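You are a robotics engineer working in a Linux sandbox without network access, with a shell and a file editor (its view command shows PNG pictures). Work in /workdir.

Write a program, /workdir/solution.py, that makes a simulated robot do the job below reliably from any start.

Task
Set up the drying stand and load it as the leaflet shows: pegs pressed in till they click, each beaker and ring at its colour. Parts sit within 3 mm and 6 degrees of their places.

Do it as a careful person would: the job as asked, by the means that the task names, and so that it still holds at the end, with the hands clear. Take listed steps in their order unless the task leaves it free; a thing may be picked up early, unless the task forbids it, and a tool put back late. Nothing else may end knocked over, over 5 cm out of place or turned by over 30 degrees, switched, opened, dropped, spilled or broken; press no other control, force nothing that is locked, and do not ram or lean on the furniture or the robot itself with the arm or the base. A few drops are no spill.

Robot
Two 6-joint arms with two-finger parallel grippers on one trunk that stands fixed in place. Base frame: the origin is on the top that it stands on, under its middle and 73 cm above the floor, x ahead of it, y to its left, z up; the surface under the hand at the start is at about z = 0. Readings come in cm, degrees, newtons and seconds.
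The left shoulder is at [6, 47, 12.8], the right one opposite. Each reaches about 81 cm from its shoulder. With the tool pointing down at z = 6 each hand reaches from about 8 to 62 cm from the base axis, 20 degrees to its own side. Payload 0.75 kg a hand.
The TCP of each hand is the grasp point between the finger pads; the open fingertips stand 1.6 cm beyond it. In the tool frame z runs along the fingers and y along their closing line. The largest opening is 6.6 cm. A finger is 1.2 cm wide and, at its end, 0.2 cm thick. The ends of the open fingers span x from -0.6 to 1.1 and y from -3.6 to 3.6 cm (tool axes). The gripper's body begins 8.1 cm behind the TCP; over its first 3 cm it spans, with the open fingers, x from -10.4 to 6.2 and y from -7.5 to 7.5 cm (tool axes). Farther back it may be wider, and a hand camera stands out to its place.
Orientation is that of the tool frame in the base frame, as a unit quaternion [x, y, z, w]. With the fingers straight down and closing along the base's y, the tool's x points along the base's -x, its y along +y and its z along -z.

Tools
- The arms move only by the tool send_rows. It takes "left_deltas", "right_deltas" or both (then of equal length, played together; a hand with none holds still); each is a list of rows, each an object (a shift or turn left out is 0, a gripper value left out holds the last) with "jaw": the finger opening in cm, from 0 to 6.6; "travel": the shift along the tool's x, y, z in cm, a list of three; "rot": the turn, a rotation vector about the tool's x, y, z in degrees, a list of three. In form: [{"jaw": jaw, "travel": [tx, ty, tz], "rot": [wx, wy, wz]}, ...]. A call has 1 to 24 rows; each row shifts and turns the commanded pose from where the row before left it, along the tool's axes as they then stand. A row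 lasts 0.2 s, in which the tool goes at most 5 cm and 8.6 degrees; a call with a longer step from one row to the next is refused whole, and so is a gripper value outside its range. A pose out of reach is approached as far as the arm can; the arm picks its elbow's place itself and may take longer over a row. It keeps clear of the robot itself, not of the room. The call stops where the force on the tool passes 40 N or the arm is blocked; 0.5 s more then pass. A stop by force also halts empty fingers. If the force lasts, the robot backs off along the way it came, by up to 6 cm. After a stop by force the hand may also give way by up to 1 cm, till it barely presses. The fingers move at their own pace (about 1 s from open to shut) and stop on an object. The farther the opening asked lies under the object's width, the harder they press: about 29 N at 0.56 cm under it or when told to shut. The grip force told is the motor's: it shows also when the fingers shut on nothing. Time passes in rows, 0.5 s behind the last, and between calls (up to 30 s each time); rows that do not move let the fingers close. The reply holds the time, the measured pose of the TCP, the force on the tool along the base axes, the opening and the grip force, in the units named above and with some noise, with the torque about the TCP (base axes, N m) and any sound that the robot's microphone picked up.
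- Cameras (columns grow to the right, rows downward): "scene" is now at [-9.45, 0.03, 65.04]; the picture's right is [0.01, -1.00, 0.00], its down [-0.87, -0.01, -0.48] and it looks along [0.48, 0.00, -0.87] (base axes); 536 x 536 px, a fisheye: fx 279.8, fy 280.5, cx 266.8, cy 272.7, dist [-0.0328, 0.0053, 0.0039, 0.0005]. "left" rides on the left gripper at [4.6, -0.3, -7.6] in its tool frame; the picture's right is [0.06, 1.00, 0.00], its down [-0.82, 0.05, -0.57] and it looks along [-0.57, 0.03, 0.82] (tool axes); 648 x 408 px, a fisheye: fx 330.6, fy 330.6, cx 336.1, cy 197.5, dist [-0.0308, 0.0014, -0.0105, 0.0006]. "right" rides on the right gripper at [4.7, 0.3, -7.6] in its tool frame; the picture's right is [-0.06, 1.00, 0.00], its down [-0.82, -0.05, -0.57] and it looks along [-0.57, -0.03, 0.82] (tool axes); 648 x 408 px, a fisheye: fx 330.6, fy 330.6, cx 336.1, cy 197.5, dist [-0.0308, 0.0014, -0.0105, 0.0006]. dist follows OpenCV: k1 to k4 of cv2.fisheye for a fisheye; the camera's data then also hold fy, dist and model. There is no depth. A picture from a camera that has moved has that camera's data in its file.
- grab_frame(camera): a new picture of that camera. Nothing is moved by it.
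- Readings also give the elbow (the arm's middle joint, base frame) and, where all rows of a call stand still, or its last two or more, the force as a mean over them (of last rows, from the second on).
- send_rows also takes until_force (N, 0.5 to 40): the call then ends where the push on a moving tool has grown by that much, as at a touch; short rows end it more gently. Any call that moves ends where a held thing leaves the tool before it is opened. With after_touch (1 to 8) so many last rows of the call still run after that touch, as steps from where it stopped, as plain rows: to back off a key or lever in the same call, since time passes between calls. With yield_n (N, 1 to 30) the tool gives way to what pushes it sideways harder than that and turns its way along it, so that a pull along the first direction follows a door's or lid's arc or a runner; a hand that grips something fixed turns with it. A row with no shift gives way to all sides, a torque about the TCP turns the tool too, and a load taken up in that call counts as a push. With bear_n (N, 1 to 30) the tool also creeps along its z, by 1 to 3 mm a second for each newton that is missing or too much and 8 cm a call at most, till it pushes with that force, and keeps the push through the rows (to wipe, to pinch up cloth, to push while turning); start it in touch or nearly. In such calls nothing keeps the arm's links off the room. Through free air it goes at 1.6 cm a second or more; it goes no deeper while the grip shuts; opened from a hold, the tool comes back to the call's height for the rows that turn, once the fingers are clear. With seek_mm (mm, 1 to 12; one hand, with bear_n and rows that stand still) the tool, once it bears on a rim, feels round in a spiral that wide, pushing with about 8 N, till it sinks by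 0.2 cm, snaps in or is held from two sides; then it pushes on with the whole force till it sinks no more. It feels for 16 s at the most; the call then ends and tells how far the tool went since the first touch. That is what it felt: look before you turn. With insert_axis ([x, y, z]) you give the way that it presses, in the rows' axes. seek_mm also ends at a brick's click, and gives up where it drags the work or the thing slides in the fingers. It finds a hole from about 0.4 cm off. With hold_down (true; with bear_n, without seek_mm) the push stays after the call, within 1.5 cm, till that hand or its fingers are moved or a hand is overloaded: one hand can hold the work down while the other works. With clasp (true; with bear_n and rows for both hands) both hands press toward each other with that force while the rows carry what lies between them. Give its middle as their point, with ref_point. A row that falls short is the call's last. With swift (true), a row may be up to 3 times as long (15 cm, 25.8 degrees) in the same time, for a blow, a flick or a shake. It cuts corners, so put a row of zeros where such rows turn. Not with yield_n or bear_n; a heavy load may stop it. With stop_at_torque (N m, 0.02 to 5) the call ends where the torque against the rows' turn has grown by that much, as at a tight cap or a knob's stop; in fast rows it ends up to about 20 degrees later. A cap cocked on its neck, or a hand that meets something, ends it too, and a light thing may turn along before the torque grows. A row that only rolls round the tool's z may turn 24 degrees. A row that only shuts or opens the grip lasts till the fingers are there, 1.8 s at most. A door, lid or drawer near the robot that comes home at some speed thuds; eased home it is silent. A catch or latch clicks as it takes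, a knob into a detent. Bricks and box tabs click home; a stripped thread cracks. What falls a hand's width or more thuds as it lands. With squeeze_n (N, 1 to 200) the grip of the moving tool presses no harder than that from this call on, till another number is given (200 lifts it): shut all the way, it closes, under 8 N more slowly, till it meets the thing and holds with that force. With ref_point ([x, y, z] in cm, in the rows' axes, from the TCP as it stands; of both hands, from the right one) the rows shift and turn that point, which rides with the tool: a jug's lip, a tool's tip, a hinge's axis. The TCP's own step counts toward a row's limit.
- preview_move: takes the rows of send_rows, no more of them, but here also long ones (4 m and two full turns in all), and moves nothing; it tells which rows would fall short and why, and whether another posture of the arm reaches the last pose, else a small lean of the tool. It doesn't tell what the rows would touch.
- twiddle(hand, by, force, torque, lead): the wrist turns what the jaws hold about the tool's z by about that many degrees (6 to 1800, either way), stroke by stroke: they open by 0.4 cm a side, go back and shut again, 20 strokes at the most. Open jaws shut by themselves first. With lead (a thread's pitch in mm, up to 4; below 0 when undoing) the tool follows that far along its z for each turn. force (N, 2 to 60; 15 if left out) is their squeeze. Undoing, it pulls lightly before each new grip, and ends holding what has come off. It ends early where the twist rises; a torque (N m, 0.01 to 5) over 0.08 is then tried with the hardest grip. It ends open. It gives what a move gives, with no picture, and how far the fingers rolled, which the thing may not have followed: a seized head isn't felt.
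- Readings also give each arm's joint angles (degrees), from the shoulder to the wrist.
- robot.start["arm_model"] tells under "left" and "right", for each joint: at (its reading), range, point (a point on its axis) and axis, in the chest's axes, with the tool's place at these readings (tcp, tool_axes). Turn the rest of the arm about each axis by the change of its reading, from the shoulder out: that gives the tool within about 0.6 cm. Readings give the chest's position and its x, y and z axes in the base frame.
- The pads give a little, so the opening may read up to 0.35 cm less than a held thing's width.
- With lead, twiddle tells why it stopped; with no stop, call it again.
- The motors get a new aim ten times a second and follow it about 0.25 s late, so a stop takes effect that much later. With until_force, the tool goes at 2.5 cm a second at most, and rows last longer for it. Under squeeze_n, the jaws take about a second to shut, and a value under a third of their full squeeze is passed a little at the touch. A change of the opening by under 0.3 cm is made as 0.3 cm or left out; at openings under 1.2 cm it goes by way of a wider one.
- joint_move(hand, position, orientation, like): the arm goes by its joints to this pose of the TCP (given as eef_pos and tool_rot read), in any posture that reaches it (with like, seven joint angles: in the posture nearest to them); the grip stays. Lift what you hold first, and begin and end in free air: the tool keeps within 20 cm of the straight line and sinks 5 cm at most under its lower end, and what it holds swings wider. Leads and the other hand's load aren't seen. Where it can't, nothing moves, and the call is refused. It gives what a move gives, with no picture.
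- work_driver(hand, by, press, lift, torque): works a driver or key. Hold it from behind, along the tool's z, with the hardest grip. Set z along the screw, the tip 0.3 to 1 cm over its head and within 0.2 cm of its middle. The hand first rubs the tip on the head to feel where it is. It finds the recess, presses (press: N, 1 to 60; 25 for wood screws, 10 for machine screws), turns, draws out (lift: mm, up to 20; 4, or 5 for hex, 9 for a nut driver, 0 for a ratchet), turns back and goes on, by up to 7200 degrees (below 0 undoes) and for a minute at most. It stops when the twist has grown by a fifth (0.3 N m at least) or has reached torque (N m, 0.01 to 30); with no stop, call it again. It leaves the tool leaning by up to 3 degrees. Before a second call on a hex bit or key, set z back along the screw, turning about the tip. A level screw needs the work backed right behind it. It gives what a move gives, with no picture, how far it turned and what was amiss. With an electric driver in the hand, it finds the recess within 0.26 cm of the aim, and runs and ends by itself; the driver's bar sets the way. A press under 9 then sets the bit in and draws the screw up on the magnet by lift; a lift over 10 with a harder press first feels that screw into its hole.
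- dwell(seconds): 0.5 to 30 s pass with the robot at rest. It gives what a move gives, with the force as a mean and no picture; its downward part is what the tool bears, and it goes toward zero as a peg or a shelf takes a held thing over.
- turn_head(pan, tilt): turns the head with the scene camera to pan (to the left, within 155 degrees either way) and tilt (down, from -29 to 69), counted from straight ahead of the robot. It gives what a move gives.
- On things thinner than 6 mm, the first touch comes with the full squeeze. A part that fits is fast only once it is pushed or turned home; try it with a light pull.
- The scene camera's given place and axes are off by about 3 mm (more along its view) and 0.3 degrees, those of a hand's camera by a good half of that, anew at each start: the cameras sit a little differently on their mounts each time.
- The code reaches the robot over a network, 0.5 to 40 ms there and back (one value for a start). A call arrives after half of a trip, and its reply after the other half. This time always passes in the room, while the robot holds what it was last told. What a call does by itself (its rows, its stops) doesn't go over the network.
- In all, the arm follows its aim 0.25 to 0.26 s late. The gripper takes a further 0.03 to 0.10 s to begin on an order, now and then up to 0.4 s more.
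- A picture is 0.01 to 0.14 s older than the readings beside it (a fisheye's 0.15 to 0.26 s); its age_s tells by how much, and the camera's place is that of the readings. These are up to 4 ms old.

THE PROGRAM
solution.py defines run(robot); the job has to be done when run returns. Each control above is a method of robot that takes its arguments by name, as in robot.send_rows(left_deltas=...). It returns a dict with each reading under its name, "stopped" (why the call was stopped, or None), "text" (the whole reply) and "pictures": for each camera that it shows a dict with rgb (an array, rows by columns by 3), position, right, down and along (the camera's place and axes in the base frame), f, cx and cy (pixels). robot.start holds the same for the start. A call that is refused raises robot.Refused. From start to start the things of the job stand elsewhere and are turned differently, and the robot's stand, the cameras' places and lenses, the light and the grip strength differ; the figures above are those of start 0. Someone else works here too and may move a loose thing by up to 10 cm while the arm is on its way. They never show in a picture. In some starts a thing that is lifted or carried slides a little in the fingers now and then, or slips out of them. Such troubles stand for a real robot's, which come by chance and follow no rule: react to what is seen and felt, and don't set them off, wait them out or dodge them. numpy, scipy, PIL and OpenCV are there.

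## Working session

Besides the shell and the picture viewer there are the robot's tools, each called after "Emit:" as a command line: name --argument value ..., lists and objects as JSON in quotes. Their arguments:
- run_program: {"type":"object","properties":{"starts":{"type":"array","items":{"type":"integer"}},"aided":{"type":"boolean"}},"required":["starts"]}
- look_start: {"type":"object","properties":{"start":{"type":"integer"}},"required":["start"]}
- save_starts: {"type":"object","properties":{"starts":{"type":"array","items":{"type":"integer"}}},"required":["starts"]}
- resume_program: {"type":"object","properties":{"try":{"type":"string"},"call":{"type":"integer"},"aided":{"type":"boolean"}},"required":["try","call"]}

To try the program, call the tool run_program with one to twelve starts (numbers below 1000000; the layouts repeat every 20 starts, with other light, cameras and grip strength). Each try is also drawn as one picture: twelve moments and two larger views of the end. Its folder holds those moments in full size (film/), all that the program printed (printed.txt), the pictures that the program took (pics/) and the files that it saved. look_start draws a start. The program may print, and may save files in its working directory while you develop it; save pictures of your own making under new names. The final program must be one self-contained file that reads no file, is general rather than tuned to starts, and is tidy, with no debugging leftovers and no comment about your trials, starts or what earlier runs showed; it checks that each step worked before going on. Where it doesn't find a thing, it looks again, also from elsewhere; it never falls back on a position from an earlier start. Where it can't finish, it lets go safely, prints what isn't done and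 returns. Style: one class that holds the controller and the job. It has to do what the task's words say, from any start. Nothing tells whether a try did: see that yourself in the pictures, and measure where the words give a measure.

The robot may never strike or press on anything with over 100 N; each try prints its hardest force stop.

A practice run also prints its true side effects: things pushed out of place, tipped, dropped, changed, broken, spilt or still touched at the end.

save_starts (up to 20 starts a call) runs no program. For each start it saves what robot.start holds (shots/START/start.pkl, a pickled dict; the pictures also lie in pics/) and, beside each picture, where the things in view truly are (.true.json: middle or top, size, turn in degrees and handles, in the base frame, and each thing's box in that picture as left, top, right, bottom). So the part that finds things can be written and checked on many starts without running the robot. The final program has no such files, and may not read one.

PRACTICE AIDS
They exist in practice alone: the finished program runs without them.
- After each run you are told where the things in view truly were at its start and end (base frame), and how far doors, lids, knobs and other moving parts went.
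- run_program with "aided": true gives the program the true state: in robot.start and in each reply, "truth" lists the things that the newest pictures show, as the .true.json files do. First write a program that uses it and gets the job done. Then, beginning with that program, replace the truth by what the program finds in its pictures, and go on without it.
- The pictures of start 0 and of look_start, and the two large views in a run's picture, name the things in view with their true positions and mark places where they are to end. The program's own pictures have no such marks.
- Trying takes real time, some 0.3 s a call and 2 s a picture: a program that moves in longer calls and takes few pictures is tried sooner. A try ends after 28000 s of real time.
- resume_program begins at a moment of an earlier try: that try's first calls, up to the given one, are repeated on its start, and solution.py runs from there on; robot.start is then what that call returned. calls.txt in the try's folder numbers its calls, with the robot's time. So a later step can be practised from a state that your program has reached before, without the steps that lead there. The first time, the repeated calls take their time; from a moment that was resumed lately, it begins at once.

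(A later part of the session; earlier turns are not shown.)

```bash
cd /workdir && ls && wc -l src/* && cat src/a_head.py
```

```text
__pycache__
an.py
base_lib.py
build.sh
cmdlog.py
crop.py
devlog.py
dv.py
ed.py
exp2.py
exp_a.py
exp_full.py
exp_p.py
fake.py
kin.py
mont.py
pics
reach.py
refit.py
runs
shape.py
shots
showfit.py
solution.py
src
src_v1
src_v2
start0
t1.py
t10.py
t11.py
t12.py
t13.py
t14.py
t15.py
t16.py
t17.py
t18.py
t19.py
t2.py
t20.py
t21.py
t22.py
t23.py
t24.py
t25.py
t26.py
t27.py
t28.py
t29.py
t3.py
t30.py
t4.py
t5.py
t6.py
t7.py
t8.py
t9.py
v
  547 src/a_head.py
  652 src/b_ctl.py
   68 src/z_dev.py
 1267 total
"""Sets up the drying stand and loads it as its leaflet shows.

Lengths are in cm, poses are 4 x 4 matrices, angles in radians unless named as degrees.
The scene camera finds things roughly. Each arm is then calibrated on pictures of the empty
stand, and its hand camera measures every part before the grasp, in the fingers and in its place.
"""
from types import SimpleNamespace

import cv2
import numpy as np
from scipy.spatial.transform import Rotation

DEBUG_LOOK = False  # dbg
HANDS = ('left', 'right')
UP = np.array([0.0, 0.0, 1.0])

# The stand, in its own frame: x runs toward the brush cup, y to the left of that.
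SLAB_TOP = 2.0
COLUMNS = {'pink': -10.2, 'yellow': -2.6, 'blue': 5.0}
LONG_ROW, SHORT_ROW = 3.2, -3.8
CUP = (11.23, -0.09)

# The leaflet's steps in their order: the kind of part and its places, by colour.
STEPS = [(kind, {colour: (x, row) for colour, x in COLUMNS.items()})
         for kind, row in (('long peg', LONG_ROW), ('short peg', SHORT_ROW), ('beaker', LONG_ROW), ('ring', SHORT_ROW))]
STEPS.append(('brush', {'green': CUP}))

# The peg tray's sockets, in its own frame: three long pegs, three short pegs and the brush.
SOCKETS = [(x, y, 2.1) for y in (6.0, 0.0) for x in (-6.5, 0.0, 6.5)] + [(0.0, -7.0, 0.7)]

# The parts are solids of revolution: (radius, height over the seat) along the outline.
PIN = [(0.3, -1.3), (0.41, -1.19), (0.41, 0.0)]
PROFILES = {
    'long peg': PIN + [(1.9, 0.0), (1.9, 0.12), (0.6, 1.75), (0.6, 6.27), (0.45, 6.58)],
    'short peg': PIN + [(1.45, 0.0), (1.45, 0.12), (0.6, 1.25), (0.6, 3.9), (0.45, 4.2)],
    'beaker': [(2.61, 0.0), (2.16, 7.68), (2.05, 7.8)],
    'ring': [(2.19, 0.0), (2.19, 1.6)],
    'brush': [(0.6, 0.0), (0.6, 7.2), (0.3, 7.9), (1.05, 8.3), (1.05, 12.2)],
}
RING_BORE = 1.81

# Typical colours (RGB). Only ratios are used, so the light's strength doesn't matter.
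COLOURS = {
    'table': (176, 176, 155), 'stone': (120, 138, 154), 'hole': (35, 40, 45), 'tray': (157, 175, 187),
    'white': (182, 200, 210), 'teal': (52, 115, 122), 'green': (55, 146, 88), 'pink': (180, 120, 150),
    'yellow': (170, 165, 52), 'blue': (43, 88, 170), 'plain': None,
}
TONES = list(COLOURS)
LOG_COLOURS = np.log([rgb or (1, 1, 1) for rgb in COLOURS.values()])
PLAIN = TONES.index('plain')

# A finger by cross-sections: (z, least x, greatest x, inner face, outer face); y counts from the pad.
FINGER = np.array([(1.55, -0.25, 0.85, 0.0, 0.2), (0.0, -0.55, 1.15, 0.0, 1.0), (-3.5, -1.4, 2.45, 0.3, 2.5),
                   (-5.5, -1.9, 3.2, 0.5, 2.8), (-7.5, -1.9, 3.2, 0.5, 2.8)])

PAD = np.array([0.3, 0.0, 0.0])  # the middle of the pads, in the tool frame
CAMERA = np.array([4.6, 0.0, -7.6])
FULL_OPENING = 6.6
RETREAT = np.array([1.5, 0.0, -6.0])  # from a grasp to where the hand camera sees the whole part

# How each kind is handled. height: of the grasp over the seat. depth: of that point along the fingers.
# width: there. opening: to come and go with. squeeze: N. tilts: of the fingers against the part's axis,
# in degrees, the liked one first. entry: how high over its place the part meets the peg, hole or cup.
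GRASPS = {
    'long peg': SimpleNamespace(height=3.7, depth=0.2, width=1.2, opening=3.6, squeeze=200, entry=1.3,
                                tilts=(0, 10, 20, 30, 40, 50)),
    'short peg': SimpleNamespace(height=2.8, depth=0.2, width=1.2, opening=3.6, squeeze=200, entry=1.3,
                                 tilts=(0, 10, 20, 30, 40, 50)),
    'beaker': SimpleNamespace(height=6.5, depth=0.8, width=4.5, opening=6.2, squeeze=12, entry=6.5,
                              tilts=(10, 0, 20, 30, 40, 50)),
    'ring': SimpleNamespace(height=1.1, depth=0.9, width=4.5, opening=5.8, squeeze=8, entry=4.1,
                            tilts=(10, 0, 20, 30, 40)),
    'brush': SimpleNamespace(height=5.6, depth=0.3, width=1.16, opening=3.6, squeeze=200, entry=3.4,
                             tilts=(45, 40, 50, 55)),
}

# Views for calibrating: place along the stand, distance, swing about the upright and tilt (degrees).
CALIBRATION_VIEWS = [(0, 26, 0, 10), (-3, 22, 45, 0), (-2, 21, 90, 20), (-6, 19, 30, 30), (2, 24, 0, 40),
                     (3, 20, -45, 20), (-3, 22, -90, 0), (-5, 18, -30, 0)]

# Doubt about a pose before it is fitted to a picture: shifts and turns in the thing's own axes.
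ON_LEVEL = (1.0, 1.0, 0.03, 0.002, 0.002, 0.1)
STANDING = (1.0, 1.0, 0.25, 0.03, 0.03, 0.001)
LYING = (1.0, 0.25, 1.0, 0.1, 0.25, 0.001)
NEAR_LEVEL = (0.4, 0.4, 0.15, 0.006, 0.006, 0.02)
IN_HAND = (0.2, 0.2, 0.15, 0.04, 0.04, 0.001)
NO_FIT = SimpleNamespace(pose=None, share=0.0, count=0, size=0)
WIDE = (16, 12, 8, 5, 3, 2)  # pixels to seek edges within, round by round, from a rough start

# Friction lets each joint rest this far to either side of its command.
PLAY = np.radians([0.2, 0.7, 0.25, 0.2, 0.2, 0.25])

STIFFNESS = np.array([45.0, 265.0, 230.0, 75.0, 40.0, 10.0]) * 100  # of the joints, N cm a radian

# Spread of an arm's errors: joint offsets, joint sag, camera mount (shift, turn), base (shift, turn).
ERROR_SPREAD = np.r_[np.radians([3, 3, 3, 4, 3, 4]), np.radians([0.01, 1, 1, 1, 1, 0.01]) / 50,
                     [0.2] * 3, np.radians([0.2] * 3), 0.9, 0.9, 0.5, np.radians([0.4, 0.4, 0.01])]


# ---------------------------------------------------------------- poses

def pose(shift=(0, 0, 0), turn=(0, 0, 0)):
    """Pose, or a batch of poses, from shifts and rotation vectors."""
    shift, turn = np.broadcast_arrays(np.asarray(shift, float), np.asarray(turn, float))
    T = np.zeros(shift.shape[:-1] + (4, 4))
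    T[..., :3, :3] = Rotation.from_rotvec(turn.reshape(-1, 3).copy()).as_matrix().reshape(shift.shape + (3,))
    T[..., :3, 3], T[..., 3, 3] = shift, 1
    return T


def twist(T):
    """Shift and rotation vector of a pose, or of a batch of poses."""
    turn = Rotation.from_matrix(T[..., :3, :3].reshape(-1, 3, 3)).as_rotvec()
    return np.concatenate([T[..., :3, 3], turn.reshape(T.shape[:-2] + (3,))], -1)


def carry(T, points):
    """Points of a frame, in the frame that its pose T is given in."""
    return points @ np.swapaxes(T[..., :3, :3], -1, -2) + T[..., None, :3, 3]


def unit(v):
    return v / np.maximum(np.linalg.norm(v, axis=-1, keepdims=True), 1e-9)


def pose_grid(centre, radius, step, yaws=(0.0,)):
    """Upright poses round a point, at each of the headings."""
    offsets = np.arange(-(radius // step), radius // step + 1) * step
    x, y, yaw = (a.ravel() for a in np.meshgrid(offsets, offsets, yaws))
    inside = np.hypot(x, y) <= radius
    return pose(np.c_[x, y, 0 * x][inside] + centre, np.outer(yaw[inside], UP))


def leaning(degrees):
    """Poses of a tool that points down and leans toward +x, its camera trailing."""
    return pose(turn=np.multiply.outer(np.pi - np.radians(degrees), (0, 1, 0)))


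def heading(T):
    return np.arctan2(T[1, 0], T[0, 0])


def raised(T, height):
    return pose(height * UP) @ T


def lean(T):
    """Angle of a pose's z axis from the upright, in degrees."""
    return np.degrees(np.arccos(np.clip(T[2, 2], -1, 1)))


def apart(A, B):
    return np.linalg.norm(A[:3, 3] - B[:3, 3])


# ---------------------------------------------------------------- the arm's chain

def chain(arm, q):
    """Tool pose, joint points and joint axes of the nominal arm, for one set of angles or many."""
    joints = pose(turn=(q - arm.rest)[..., None] * arm.axes)
    joints[..., :3, 3] = arm.points - (joints[..., :3, :3] @ arm.points[..., None])[..., 0]
    for i in range(1, 6):
        joints[..., i, :, :] = joints[..., i - 1, :, :] @ joints[..., i, :, :]
    points = (joints[..., :3, :3] @ arm.points[..., None])[..., 0] + joints[..., :3, 3]
    return joints[..., 5, :, :] @ arm.rest_tool, points, (joints[..., :3, :3] @ arm.axes[..., None])[..., 0]


def true_chain(arm, q, errors=None):
    """As chain, but for the arm as it truly stands at the readings q."""
    errors = arm.errors if errors is None else errors
    tool, points, axes = chain(arm, q)
    load = (tool[..., :3, 3] - 10 * tool[..., :3, 2])[..., None, :]
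    levers = (np.cross(load - points, -UP) * axes).sum(-1)
    tool, points, axes = chain(arm, q + errors[..., :6] + errors[..., 6:12] * levers)
    base = pose(arm.points[0] + errors[..., 18:21], errors[..., 21:24]) @ pose(-arm.points[0])
    return base @ tool, carry(base, points), axes @ np.swapaxes(base[..., :3, :3], -1, -2)


def jacobian(point, points, axes):
    """Shift of a point that rides with the tool, and the tool's turn, per joint."""
    return np.swapaxes(np.concatenate([np.cross(axes, point[..., None, :] - points), axes], -1), -1, -2)


def solve_joints(arm, goals, model=true_chain, seed=None):
    """Joint readings that bring the tool to the goal poses, and whether each is reached."""
    if seed is None:
        away = goals[..., :3, 3] - 20 * goals[..., :3, 2] - arm.points[0]
        q = np.broadcast_to(np.radians([0, 20, 80, 0, 80, 0]), goals.shape[:-2] + (6,)).copy()
        q[..., 0] = np.arctan2(away[..., 1], away[..., 0]) * arm.axes[0, 2]
        roll = np.swapaxes(chain(arm, q)[0], -1, -2)[..., :3, :3] @ goals[..., :3, :3]
        q[..., 5] = np.arctan2(roll[..., 1, 0] - roll[..., 0, 1], roll[..., 0, 0] + roll[..., 1, 1]) * arm.roll_sense
    else:
        q = np.broadcast_to(seed, goals.shape[:-2] + (6,)).copy()
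    for _ in range(15):
        tool, points, axes = model(arm, q)
        miss = twist(goals @ np.linalg.inv(tool))
        miss[..., :3] = goals[..., :3, 3] - tool[..., :3, 3]
        reached = np.abs(miss * [1, 1, 1, 20, 20, 20]).max(-1) < 0.003
        if reached.all():
            break
        step = np.linalg.solve(jacobian(tool[..., :3, 3], points, axes), miss[..., None])[..., 0]
        q += step / np.maximum(1, np.abs(step).max(-1, keepdims=True) / 0.35)
        q[..., 2], q[..., 4] = np.maximum(q[..., 2], np.radians(16)), np.maximum(q[..., 4], np.radians(3))
    return q, reached


def strain(arm, q, reached):
    """A cost for postures near the arm's limits, endless beyond them."""
    lowest = np.maximum(arm.limits[:, 0], np.radians([-180, -180, 22, -120, 12, -180]))
    room = np.degrees(np.minimum(q - lowest, arm.limits[:, 1] - q)).min(-1)
    return np.where(reached & (room > 3), np.maximum(1 - room / 20, 0) ** 2 * 4, np.inf)


# ---------------------------------------------------------------- models of the things

def circle(radius, z, x=0.0, y=0.0, count=36):
    a = np.arange(count) * 2 * np.pi / count
    return np.c_[x + radius * np.cos(a), y + radius * np.sin(a), np.full(count, z)]


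def box(xs, ys, zs):
    return np.array([(x, y, z) for x in xs for y in ys for z in zs], float)


def probes(tone, points, sign=1, normals=0.0):
    """Rows of point, normal, tone and sign: where a tone is to be seen (1) or not to be seen (-1)."""
    return np.c_[points, points * 0 + normals, np.tile([TONES.index(tone), sign], (len(points), 1))]


def lattice(xs, ys, z):
    return box(xs, ys, [z])


def make_thing(name, pieces, probe_sets, decks=(), **more):
    """pieces: convex bodies (tone, points), lowest first. decks: level boxes that parts can rest on."""
    return SimpleNamespace(name=name, pieces=[(TONES.index(tone), points) for tone, points in pieces], pose=None,
                           probes=np.vstack(probe_sets), decks=decks, **{'kind': name, **more})


def make_stand():
    slab = box((-14.5, 14.5), (-7, 7), (0, SLAB_TOP))
    pieces = [('plain', slab), ('stone', slab[slab[:, 2] > 0])]
    probe_sets, along = [], np.linspace(SHORT_ROW + 1.2, LONG_ROW - 1.2, 5)
    for colour, x in COLUMNS.items():
        pieces.append((colour, box((x - 0.6, x + 0.6), (SHORT_ROW + 0.48, LONG_ROW - 0.46), [SLAB_TOP])))
        pieces += [('hole', circle(0.485, SLAB_TOP, x, y)) for y in (LONG_ROW, SHORT_ROW)]
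        probe_sets += [probes(colour, lattice([x], along, SLAB_TOP)),
                       probes(colour, lattice([x - 1.8, x + 1.8], along[::2], SLAB_TOP), -1)]
    pieces.append(('plain', np.vstack([circle(1.05, z, *CUP) for z in (SLAB_TOP, 5.4)])))
    return make_thing('stand', pieces, probe_sets, [slab])


def tray_decks(x, y):
    """The floor and the four rims of a tray of that half length and half width."""
    rims = [box((-x, x), (side * y, side * (y - 0.4)), (0, 1.5)) for side in (-1, 1)]
    rims += [box((side * x, side * (x - 0.4)), (-y, y), (0, 1.5)) for side in (-1, 1)]
    return [box((-x, x), (-y, y), (0, 0.7)), *rims]


def make_peg_tray():
    block = box((-9.2, 9.2), (-2.7, 8.7), (0, 2.1))
    edge = np.linspace(-9, 9, 7)
    rim = [np.vstack([lattice(edge, [-d, d], 1.0), lattice([-d, d], edge, 1.0)]) for d in (9.7, 11.5)]
    probe_sets = [probes('teal', rim[0]), probes('teal', rim[1], -1),
                  probes('teal', box((-6.5, 0, 6.5), (0, 6), (2.6, 3.6)), -1),
                  probes('green', box([0], [-7], (5, 6, 7, 8)))]
    return make_thing('peg tray', [('teal', box((-10.5, 10.5), (-10.5, 10.5), (0, 1.4))), ('teal', block)],
                      probe_sets, [*tray_decks(10.5, 10.5), block])


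def make_beaker_tray():
    return make_thing('beaker tray', [('tray', box((-11.5, 11.5), (-9.5, 9.5), (0, 1.5)))], [np.zeros((0, 8))],
                      tray_decks(11.5, 9.5))


def make_part(kind, tone):
    profile = np.array(PROFILES[kind])
    pieces, probe_sets = [], []
    for (r0, z0), (r1, z1) in zip(profile, profile[1:]):
        if z1 == z0:
            continue
        plain = z1 <= 0 or (kind == 'brush' and z1 > 8)
        pieces.append(('plain' if plain else tone, np.vstack([circle(r0, z0), circle(r1, z1)])))
        for t in [] if plain else np.linspace(0, 1, int((z1 - z0) / 1.3) + 3)[1:-1]:
            r, z = r0 + t * (r1 - r0), z0 + t * (z1 - z0)
            probe_sets += [probes(tone, circle(max(r - 0.3, 0.1), z, count=int(2 + 4 * r))),
                           probes(tone, circle(r + 0.6, z, count=12), -1, circle(1, 0, count=12))]
    radius, top = profile[-1]
    if kind == 'ring':
        probe_sets += [probes(tone, circle(0.6, 0.8, count=6), -1), probes(tone, circle(radius + 0.8, 0.8, count=12), -1)]
    else:
        for r, z, side in ((radius, top, 1), (profile[:, 0].max(), 0, -1)):
            outward = unit(circle(1, side, count=12))
            probe_sets.append(probes(tone, circle(r, z, count=12) + 0.7 * outward, -1, outward))
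    name = kind if tone in ('white', 'green') else f'{tone} {kind}'
    return make_thing(name, pieces, probe_sets, kind=kind, profile=profile, grasp=GRASPS[kind],
                      place=None, clicked=False)


def finger_sections(opening, heights):
    """Corners of the two fingers' cross-sections at the given z: finger, section, corner, coordinate."""
    x0, x1, inner, outer = (np.interp(heights, FINGER[::-1, 0], column) for column in FINGER[::-1, 1:].T)
    corners = [(x0, inner), (x1, inner), (x1 - 0.3 * (outer - inner), outer), (x0, outer)]
    return np.array([np.stack([np.c_[x, side * (opening / 2 + y), heights] for x, y in corners], 1) for side in (-1, 1)])


def gripper_points(opening):
    """Points all over the hand, in the tool frame, for telling how clear it stays of things."""
    corners = finger_sections(opening, np.linspace(1.55, -7.5, 16))
    sides = (corners + np.roll(corners, 1, 2)) / 2
    rail = box(np.linspace(-1.3, 2.7, 4), np.linspace(-7.5, 7.5, 13), (-7.6, -10))
    camera = box((3.6, 4.8, 6.2), (-1.1, 0, 1.1), (-7.3, -9.4))
    bracket = box(np.linspace(-11, -2.5, 7), np.linspace(-2.4, 2.4, 4), (-9.2, -13.7))
    wrist = [circle(4.2, z, count=14) for z in (-11.5, -14, -17, -21)]
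    return np.vstack([corners.reshape(-1, 3), sides.reshape(-1, 3), rail, camera, bracket, *wrist])


def body_points(part):
    """Points all over a part, in its own frame."""
    heights = np.arange(part.profile[0, 1], part.profile[-1, 1], 1.0)
    between = np.c_[np.interp(heights, part.profile[:, 1], part.profile[:, 0]), heights]
    return np.vstack([circle(r, z, count=12) for r, z in np.vstack([part.profile, between])])


def lying(part):
    """A part's pose on its side, on its widest rim and its head, with its middle over the origin."""
    radii, heights = part.profile.T
    widest = np.argmax(radii)
    beyond = heights > heights[widest] + 0.5
    droop = np.arctan(((radii[widest] - radii[beyond]) / (heights[beyond] - heights[widest])).min())
    if part.kind == 'brush':
        droop = -np.arctan((radii[widest] - radii[0]) / heights[widest])
    T = pose(turn=(np.pi / 2 + droop, 0, 0)) @ pose(-heights[-1] / 2 * UP)
    return raised(T, -carry(T, body_points(part))[:, 2].min())


def columns(part):
    """Upright cylinders (x, y, radius, top) that cover a part as it stands or lies."""
    rims = carry(part.pose, body_points(part)).reshape(-1, 12, 3)
    rims = rims[:len(part.profile)] if abs(part.pose[2, 2]) > 0.98 else rims
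    middles = rims.mean(1)
    return np.c_[middles[:, :2], np.linalg.norm(rims[:, 0] - middles, axis=1), rims[..., 2].max(1)]


def deck_gap(T, deck, points):
    """How far points lie beside a level box of the thing at pose T; below 0 inside."""
    local = carry(np.linalg.inv(T), points)[..., :2]
    return np.maximum(deck[:, :2].min(0) - local, local - deck[:, :2].max(0)).max(-1)


# ---------------------------------------------------------------- pictures

def project(view, points):
    """Pixels of points of the base frame, through the view's fisheye."""
    local = (points - view.pose[:3, 3]) @ view.pose[:3, :3]
    off_axis = np.hypot(local[..., 0], local[..., 1])
    angle = np.arctan2(off_axis, local[..., 2])
    bent = angle * np.polyval(np.r_[view.dist[::-1], 1], np.minimum(angle, 1.2) ** 2)
    return view.centre + view.focal * local[..., :2] * (bent / np.maximum(off_axis, 1e-9))[..., None]


def pixel(image, uv, outside=0):
    """Values of an image at pixels."""
    u, v = np.rint(uv[..., 0]).astype(int), np.rint(uv[..., 1]).astype(int)
    inside = (u >= 0) & (v >= 0) & (u < image.shape[1]) & (v < image.shape[0])
    return np.where(inside, image[v * inside, u * inside], outside)


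def outline(view, points):
    """Points along the outline of a convex body, about five pixels apart, with pixels and outward normals."""
    rays = unit(points - view.pose[:3, 3])
    middle = unit(rays.mean(0))
    across = unit(np.cross(view.pose[:3, 1], middle))
    flat = rays @ np.c_[across, np.cross(middle, across)] / np.maximum(rays @ middle, 1e-3)[:, None]
    corners = cv2.convexHull((flat * 1000).astype(np.float32), returnPoints=False)[:, 0]
    corners = np.r_[corners, corners[0]]
    way = np.r_[0, np.cumsum(np.linalg.norm(np.diff(rays[corners], axis=0), axis=1))] * view.focal[0]
    count = max(12, int(way[-1] / 5))
    at = (np.arange(count)[:, None] + [0.5, 0.4, 0.6]) * way[-1] / count
    spots = np.stack([np.interp(at, way, column) for column in points[corners].T], -1)
    uv = project(view, spots)
    tangent = unit(uv[:, 2] - uv[:, 1])
    return spots[:, 0], uv[:, 0], np.c_[tangent[:, 1], -tangent[:, 0]]


def fill(image, uv, value):
    cv2.fillPoly(image, [np.rint(uv * 8).astype(np.int32)], value, shift=3)
    return image


def paint(view, thing, T, tones):
    """Paints a thing's tones into an image; returns its outlines as (tone, points, pixels, normals)."""
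    behind = tones.copy()
    lines = [(tone, *outline(view, carry(T, points))) for tone, points in thing.pieces]
    for tone, _, uv, _ in lines:
        fill(tones, uv, tone)
    if thing.kind == 'ring':
        rims = [outline(view, carry(T, circle(RING_BORE, z))) for z in thing.profile[:, 1]]
        bore = np.logical_and(*(fill(np.zeros_like(tones), uv, 1) for _, uv, _ in rims))
        tones[bore] = behind[bore]
        lines += [(lines[0][0], points, uv, -normals) for points, uv, normals in rims]
    return lines


def find_edges(image, uv, normals, contrast, reach):
    """Offset along each normal of the best edge of the expected contrast, and its strength (1: as expected)."""
    steps = np.arange(-reach - 2, reach + 2.01, 0.5)
    lines = uv[:, None] + steps[:, None] * normals[:, None]
    profile = sum(cv2.remap(image, (lines + side * normals[:, None, ::-1] * [-1, 1]).astype(np.float32), None,
                            cv2.INTER_LINEAR, borderMode=cv2.BORDER_REPLICATE) for side in (-1, 0, 1)) / 3
    level = (profile / (profile.mean(1, keepdims=True) + 8) * contrast[:, None]).sum(2)
    drop = (level[:, :-6] + level[:, 1:-5] + level[:, 2:-4] - level[:, 4:-2] - level[:, 5:-1] - level[:, 6:]) / 3
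    steps = steps[3:-3]
    best = np.argmax((drop * np.exp(-0.5 * (steps / (reach + 1)) ** 2))[:, 1:-1], 1) + 1
    before, peak, after = (drop[np.arange(len(best)), best + k] for k in (-1, 0, 1))
    fraction = np.clip(0.5 * (before - after) / np.minimum(before - 2 * peak + after, -1e-6), -1, 1)
    return steps[best] + 0.5 * fraction, peak


def visible_outline(view, thing, T, backdrop, hidden):
    """The thing's edges that can be seen: points, pixels, normals and the colour contrast across each."""
    tones = backdrop.copy()
    lines = paint(view, thing, T, tones)
    own = np.concatenate([np.full(len(points), tone) for tone, points, _, _ in lines])
    points, uv, normals = (np.vstack([line[k] for line in lines]) for k in (1, 2, 3))
    inner, outer = (pixel(tones, uv + side * 1.6 * normals, PLAIN) for side in (-1, 1))
    change = LOG_COLOURS[inner] - LOG_COLOURS[outer]
    weights = change - 0.8 * change.mean(1, keepdims=True)
    size = (weights * change).sum(1)
    keep = (inner == own) & (inner != PLAIN) & (outer != PLAIN) & (size > 0.02) & ~pixel(hidden, uv, True)
    return points[keep], uv[keep], normals[keep], weights[keep] / size[keep, None]


def fit_pose(view, thing, start, spread, backdrop, hidden, reaches):
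    """Moves a thing's model onto the picture's edges; spread is the start's doubt in the thing's own axes.

    Gives the pose, the size of the outline in view, the count and share of its points that lie on edges,
    and the information that the picture holds on the pose."""
    T, prior = start, np.diag(1 / np.square(spread))
    fit = NO_FIT
    for reach in reaches:
        points, uv, normals, contrast = visible_outline(view, thing, T, backdrop, hidden)
        if len(points) < 8:
            break
        offsets, strength = find_edges(view.image, uv, normals, contrast, reach)
        nudges = T @ pose(1e-3 * np.eye(6, 3), 1e-3 * np.eye(6, 3, -3)) @ np.linalg.inv(T)
        J = ((project(view, carry(nudges, points)) - uv) * normals).sum(-1).T / 1e-3
        strayed, step = twist(np.linalg.inv(start) @ T), np.zeros(6)
        for scale in np.geomspace(reach, max(0.6, reach / 5), 5):
            weights = np.clip(strength / 0.3 - 0.3, 0, 1) / (1 + ((offsets - J @ step) / scale) ** 2) / 1.5 ** 2
            information = J.T @ (J * weights[:, None])
            step = np.linalg.solve(information + prior, J.T @ (weights * offsets) - prior @ strayed)
        T = T @ pose(step[:3], step[3:])
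        good = (np.abs(offsets - J @ step) < 1.5) & (strength > 0.15)
        fit = SimpleNamespace(pose=T, share=good.mean(), count=good.sum(), size=len(good), information=information)
    return fit


def merit(fit):
    return fit.share * np.sqrt(fit.count)


def tone_map(view, tone):
    """How well each pixel's colour matches a tone, from 0 to 1."""
    if tone not in view.maps:
        logs = np.log(cv2.GaussianBlur(view.image, (0, 0), 0.7) + 10)
        hue, wanted = ((c[..., 0] - c[..., 1] + 0.1) + 1j * (c[..., 1] - c[..., 2] + 0.03)
                       for c in (logs, np.log(np.exp(LOG_COLOURS[tone]) + 10)))
        if TONES[tone] == 'white':
            blue = np.clip(view.image[::4, ::4, 2], 0, 255).astype(np.uint8)
            around = cv2.resize(cv2.medianBlur(blue, 11 if view.camera == 'scene' else 41), logs.shape[1::-1])
            match = (logs[..., 2] - np.log(around + 10.0)) / 0.15, 2.5 - np.abs(hue) / 0.14
        else:
            match = np.abs(hue / wanted) / 0.25 - 1, 2.5 - np.abs(np.angle(hue / wanted)) / 0.22
        view.maps[tone] = np.clip(match[0], 0, 1) * np.clip(match[1], 0, 1)
    return view.maps[tone]


def score_poses(view, rows, poses, hidden):
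    """Share of the probes that see their tone where it belongs, less the share that see it elsewhere."""
    points = carry(poses, rows[:, :3])
    uv = project(view, points)
    facing = (unit(points - view.pose[:3, 3]) * (rows[:, 3:6] @ np.swapaxes(poses[:, :3, :3], 1, 2))).sum(-1)
    weights = np.clip(1.5 - np.abs(facing) / 0.3, 0, 1)
    seen = np.zeros(weights.shape)
    for tone in np.unique(rows[:, 6]).astype(int):
        seen[:, rows[:, 6] == tone] = pixel(tone_map(view, tone), uv[:, rows[:, 6] == tone])
    seen = np.where(pixel(hidden, uv, True), 0.25, seen)
    return sum(sign * (seen * weights)[:, rows[:, 7] == sign].sum(1)
               / np.maximum(weights[:, rows[:, 7] == sign].sum(1), 1e-6) for sign in (1, -1))


def best_poses(view, thing, poses, hidden, count=1):
    """The poses at which a thing's colours match the picture best, no two alike."""
    inside = thing.probes[thing.probes[:, 7] > 0]
    rough = score_poses(view, inside[::max(1, len(inside) // 8)], poses, hidden)
    poses = poses[np.argsort(-rough)[:6000]]
    scores, found = score_poses(view, thing.probes, poses, hidden), []
    while len(found) < count and scores.max() > 0.2:
        best = np.argmax(scores)
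        found.append(poses[best])
        scores[np.linalg.norm(poses[:, :3] - poses[best, :3], axis=(1, 2)) < 1.2] = -1
    return found


# ---------------------------------------------------------------- calibration

def make_arm(model, chest):
    """The six turning joints of an arm, from the robot's own description."""
    used = [i for i, axis in enumerate(model['axis']) if any(axis)]
    rest, limits, points, axes = (np.array(model[key], float)[used] for key in ('at', 'range', 'point', 'axis'))
    tool = pose(np.add(model['tcp'], chest), Rotation.from_matrix(np.transpose(model['tool_axes'])).as_rotvec())
    return SimpleNamespace(used=used, rest=np.radians(rest), limits=np.radians(limits), points=points + chest,
                           axes=unit(axes), rest_tool=tool, roll_sense=np.sign(axes[5] @ tool[:3, 2]),
                           errors=np.zeros(len(ERROR_SPREAD)))


def true_pose(arm, q, read, errors=None):
    """Where something that rides with the tool truly is, if it is read at that pose."""
    return true_chain(arm, q, errors)[0] @ np.linalg.inv(chain(arm, q)[0]) @ read


def true_camera(arm, q, read, errors=None):
    errors = arm.errors if errors is None else errors
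    return true_pose(arm, q, read, errors) @ pose(errors[..., 12:15], errors[..., 15:18])


def calibrate(arm, sightings, stand_pose):
    """Finds the errors of an arm that explain where its hand camera saw the stand.

    Gives how badly each sighting still disagrees, in standard deviations."""
    size, jitter = len(ERROR_SPREAD), np.diag(np.square([0.02] * 3 + [0.0006] * 3))
    errors = np.zeros(size)
    for trust in (1e9, 1e9, 100, 30, 16, 16):
        normal, gradient, misfits = np.diag(ERROR_SPREAD ** -2.0), -errors / ERROR_SPREAD ** 2, []
        for seen in sightings:
            cameras = true_camera(arm, seen.q, seen.read, errors + 1e-5 * np.eye(size + 1, size, -1))
            miss = twist(np.linalg.inv(cameras @ seen.stand) @ stand_pose)
            weight = np.linalg.inv(np.linalg.inv(seen.information + np.eye(6)) + jitter)
            misfits.append(np.sqrt(miss[0] @ weight @ miss[0]))
            weight /= 1 + misfits[-1] ** 2 / trust
            J = (miss[1:] - miss[0]).T / 1e-5
            normal += J.T @ weight @ J
            gradient -= J.T @ weight @ miss[0]
        errors = errors + np.linalg.solve(normal, gradient)
    arm.errors = errors
    return np.array(misfits)
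```

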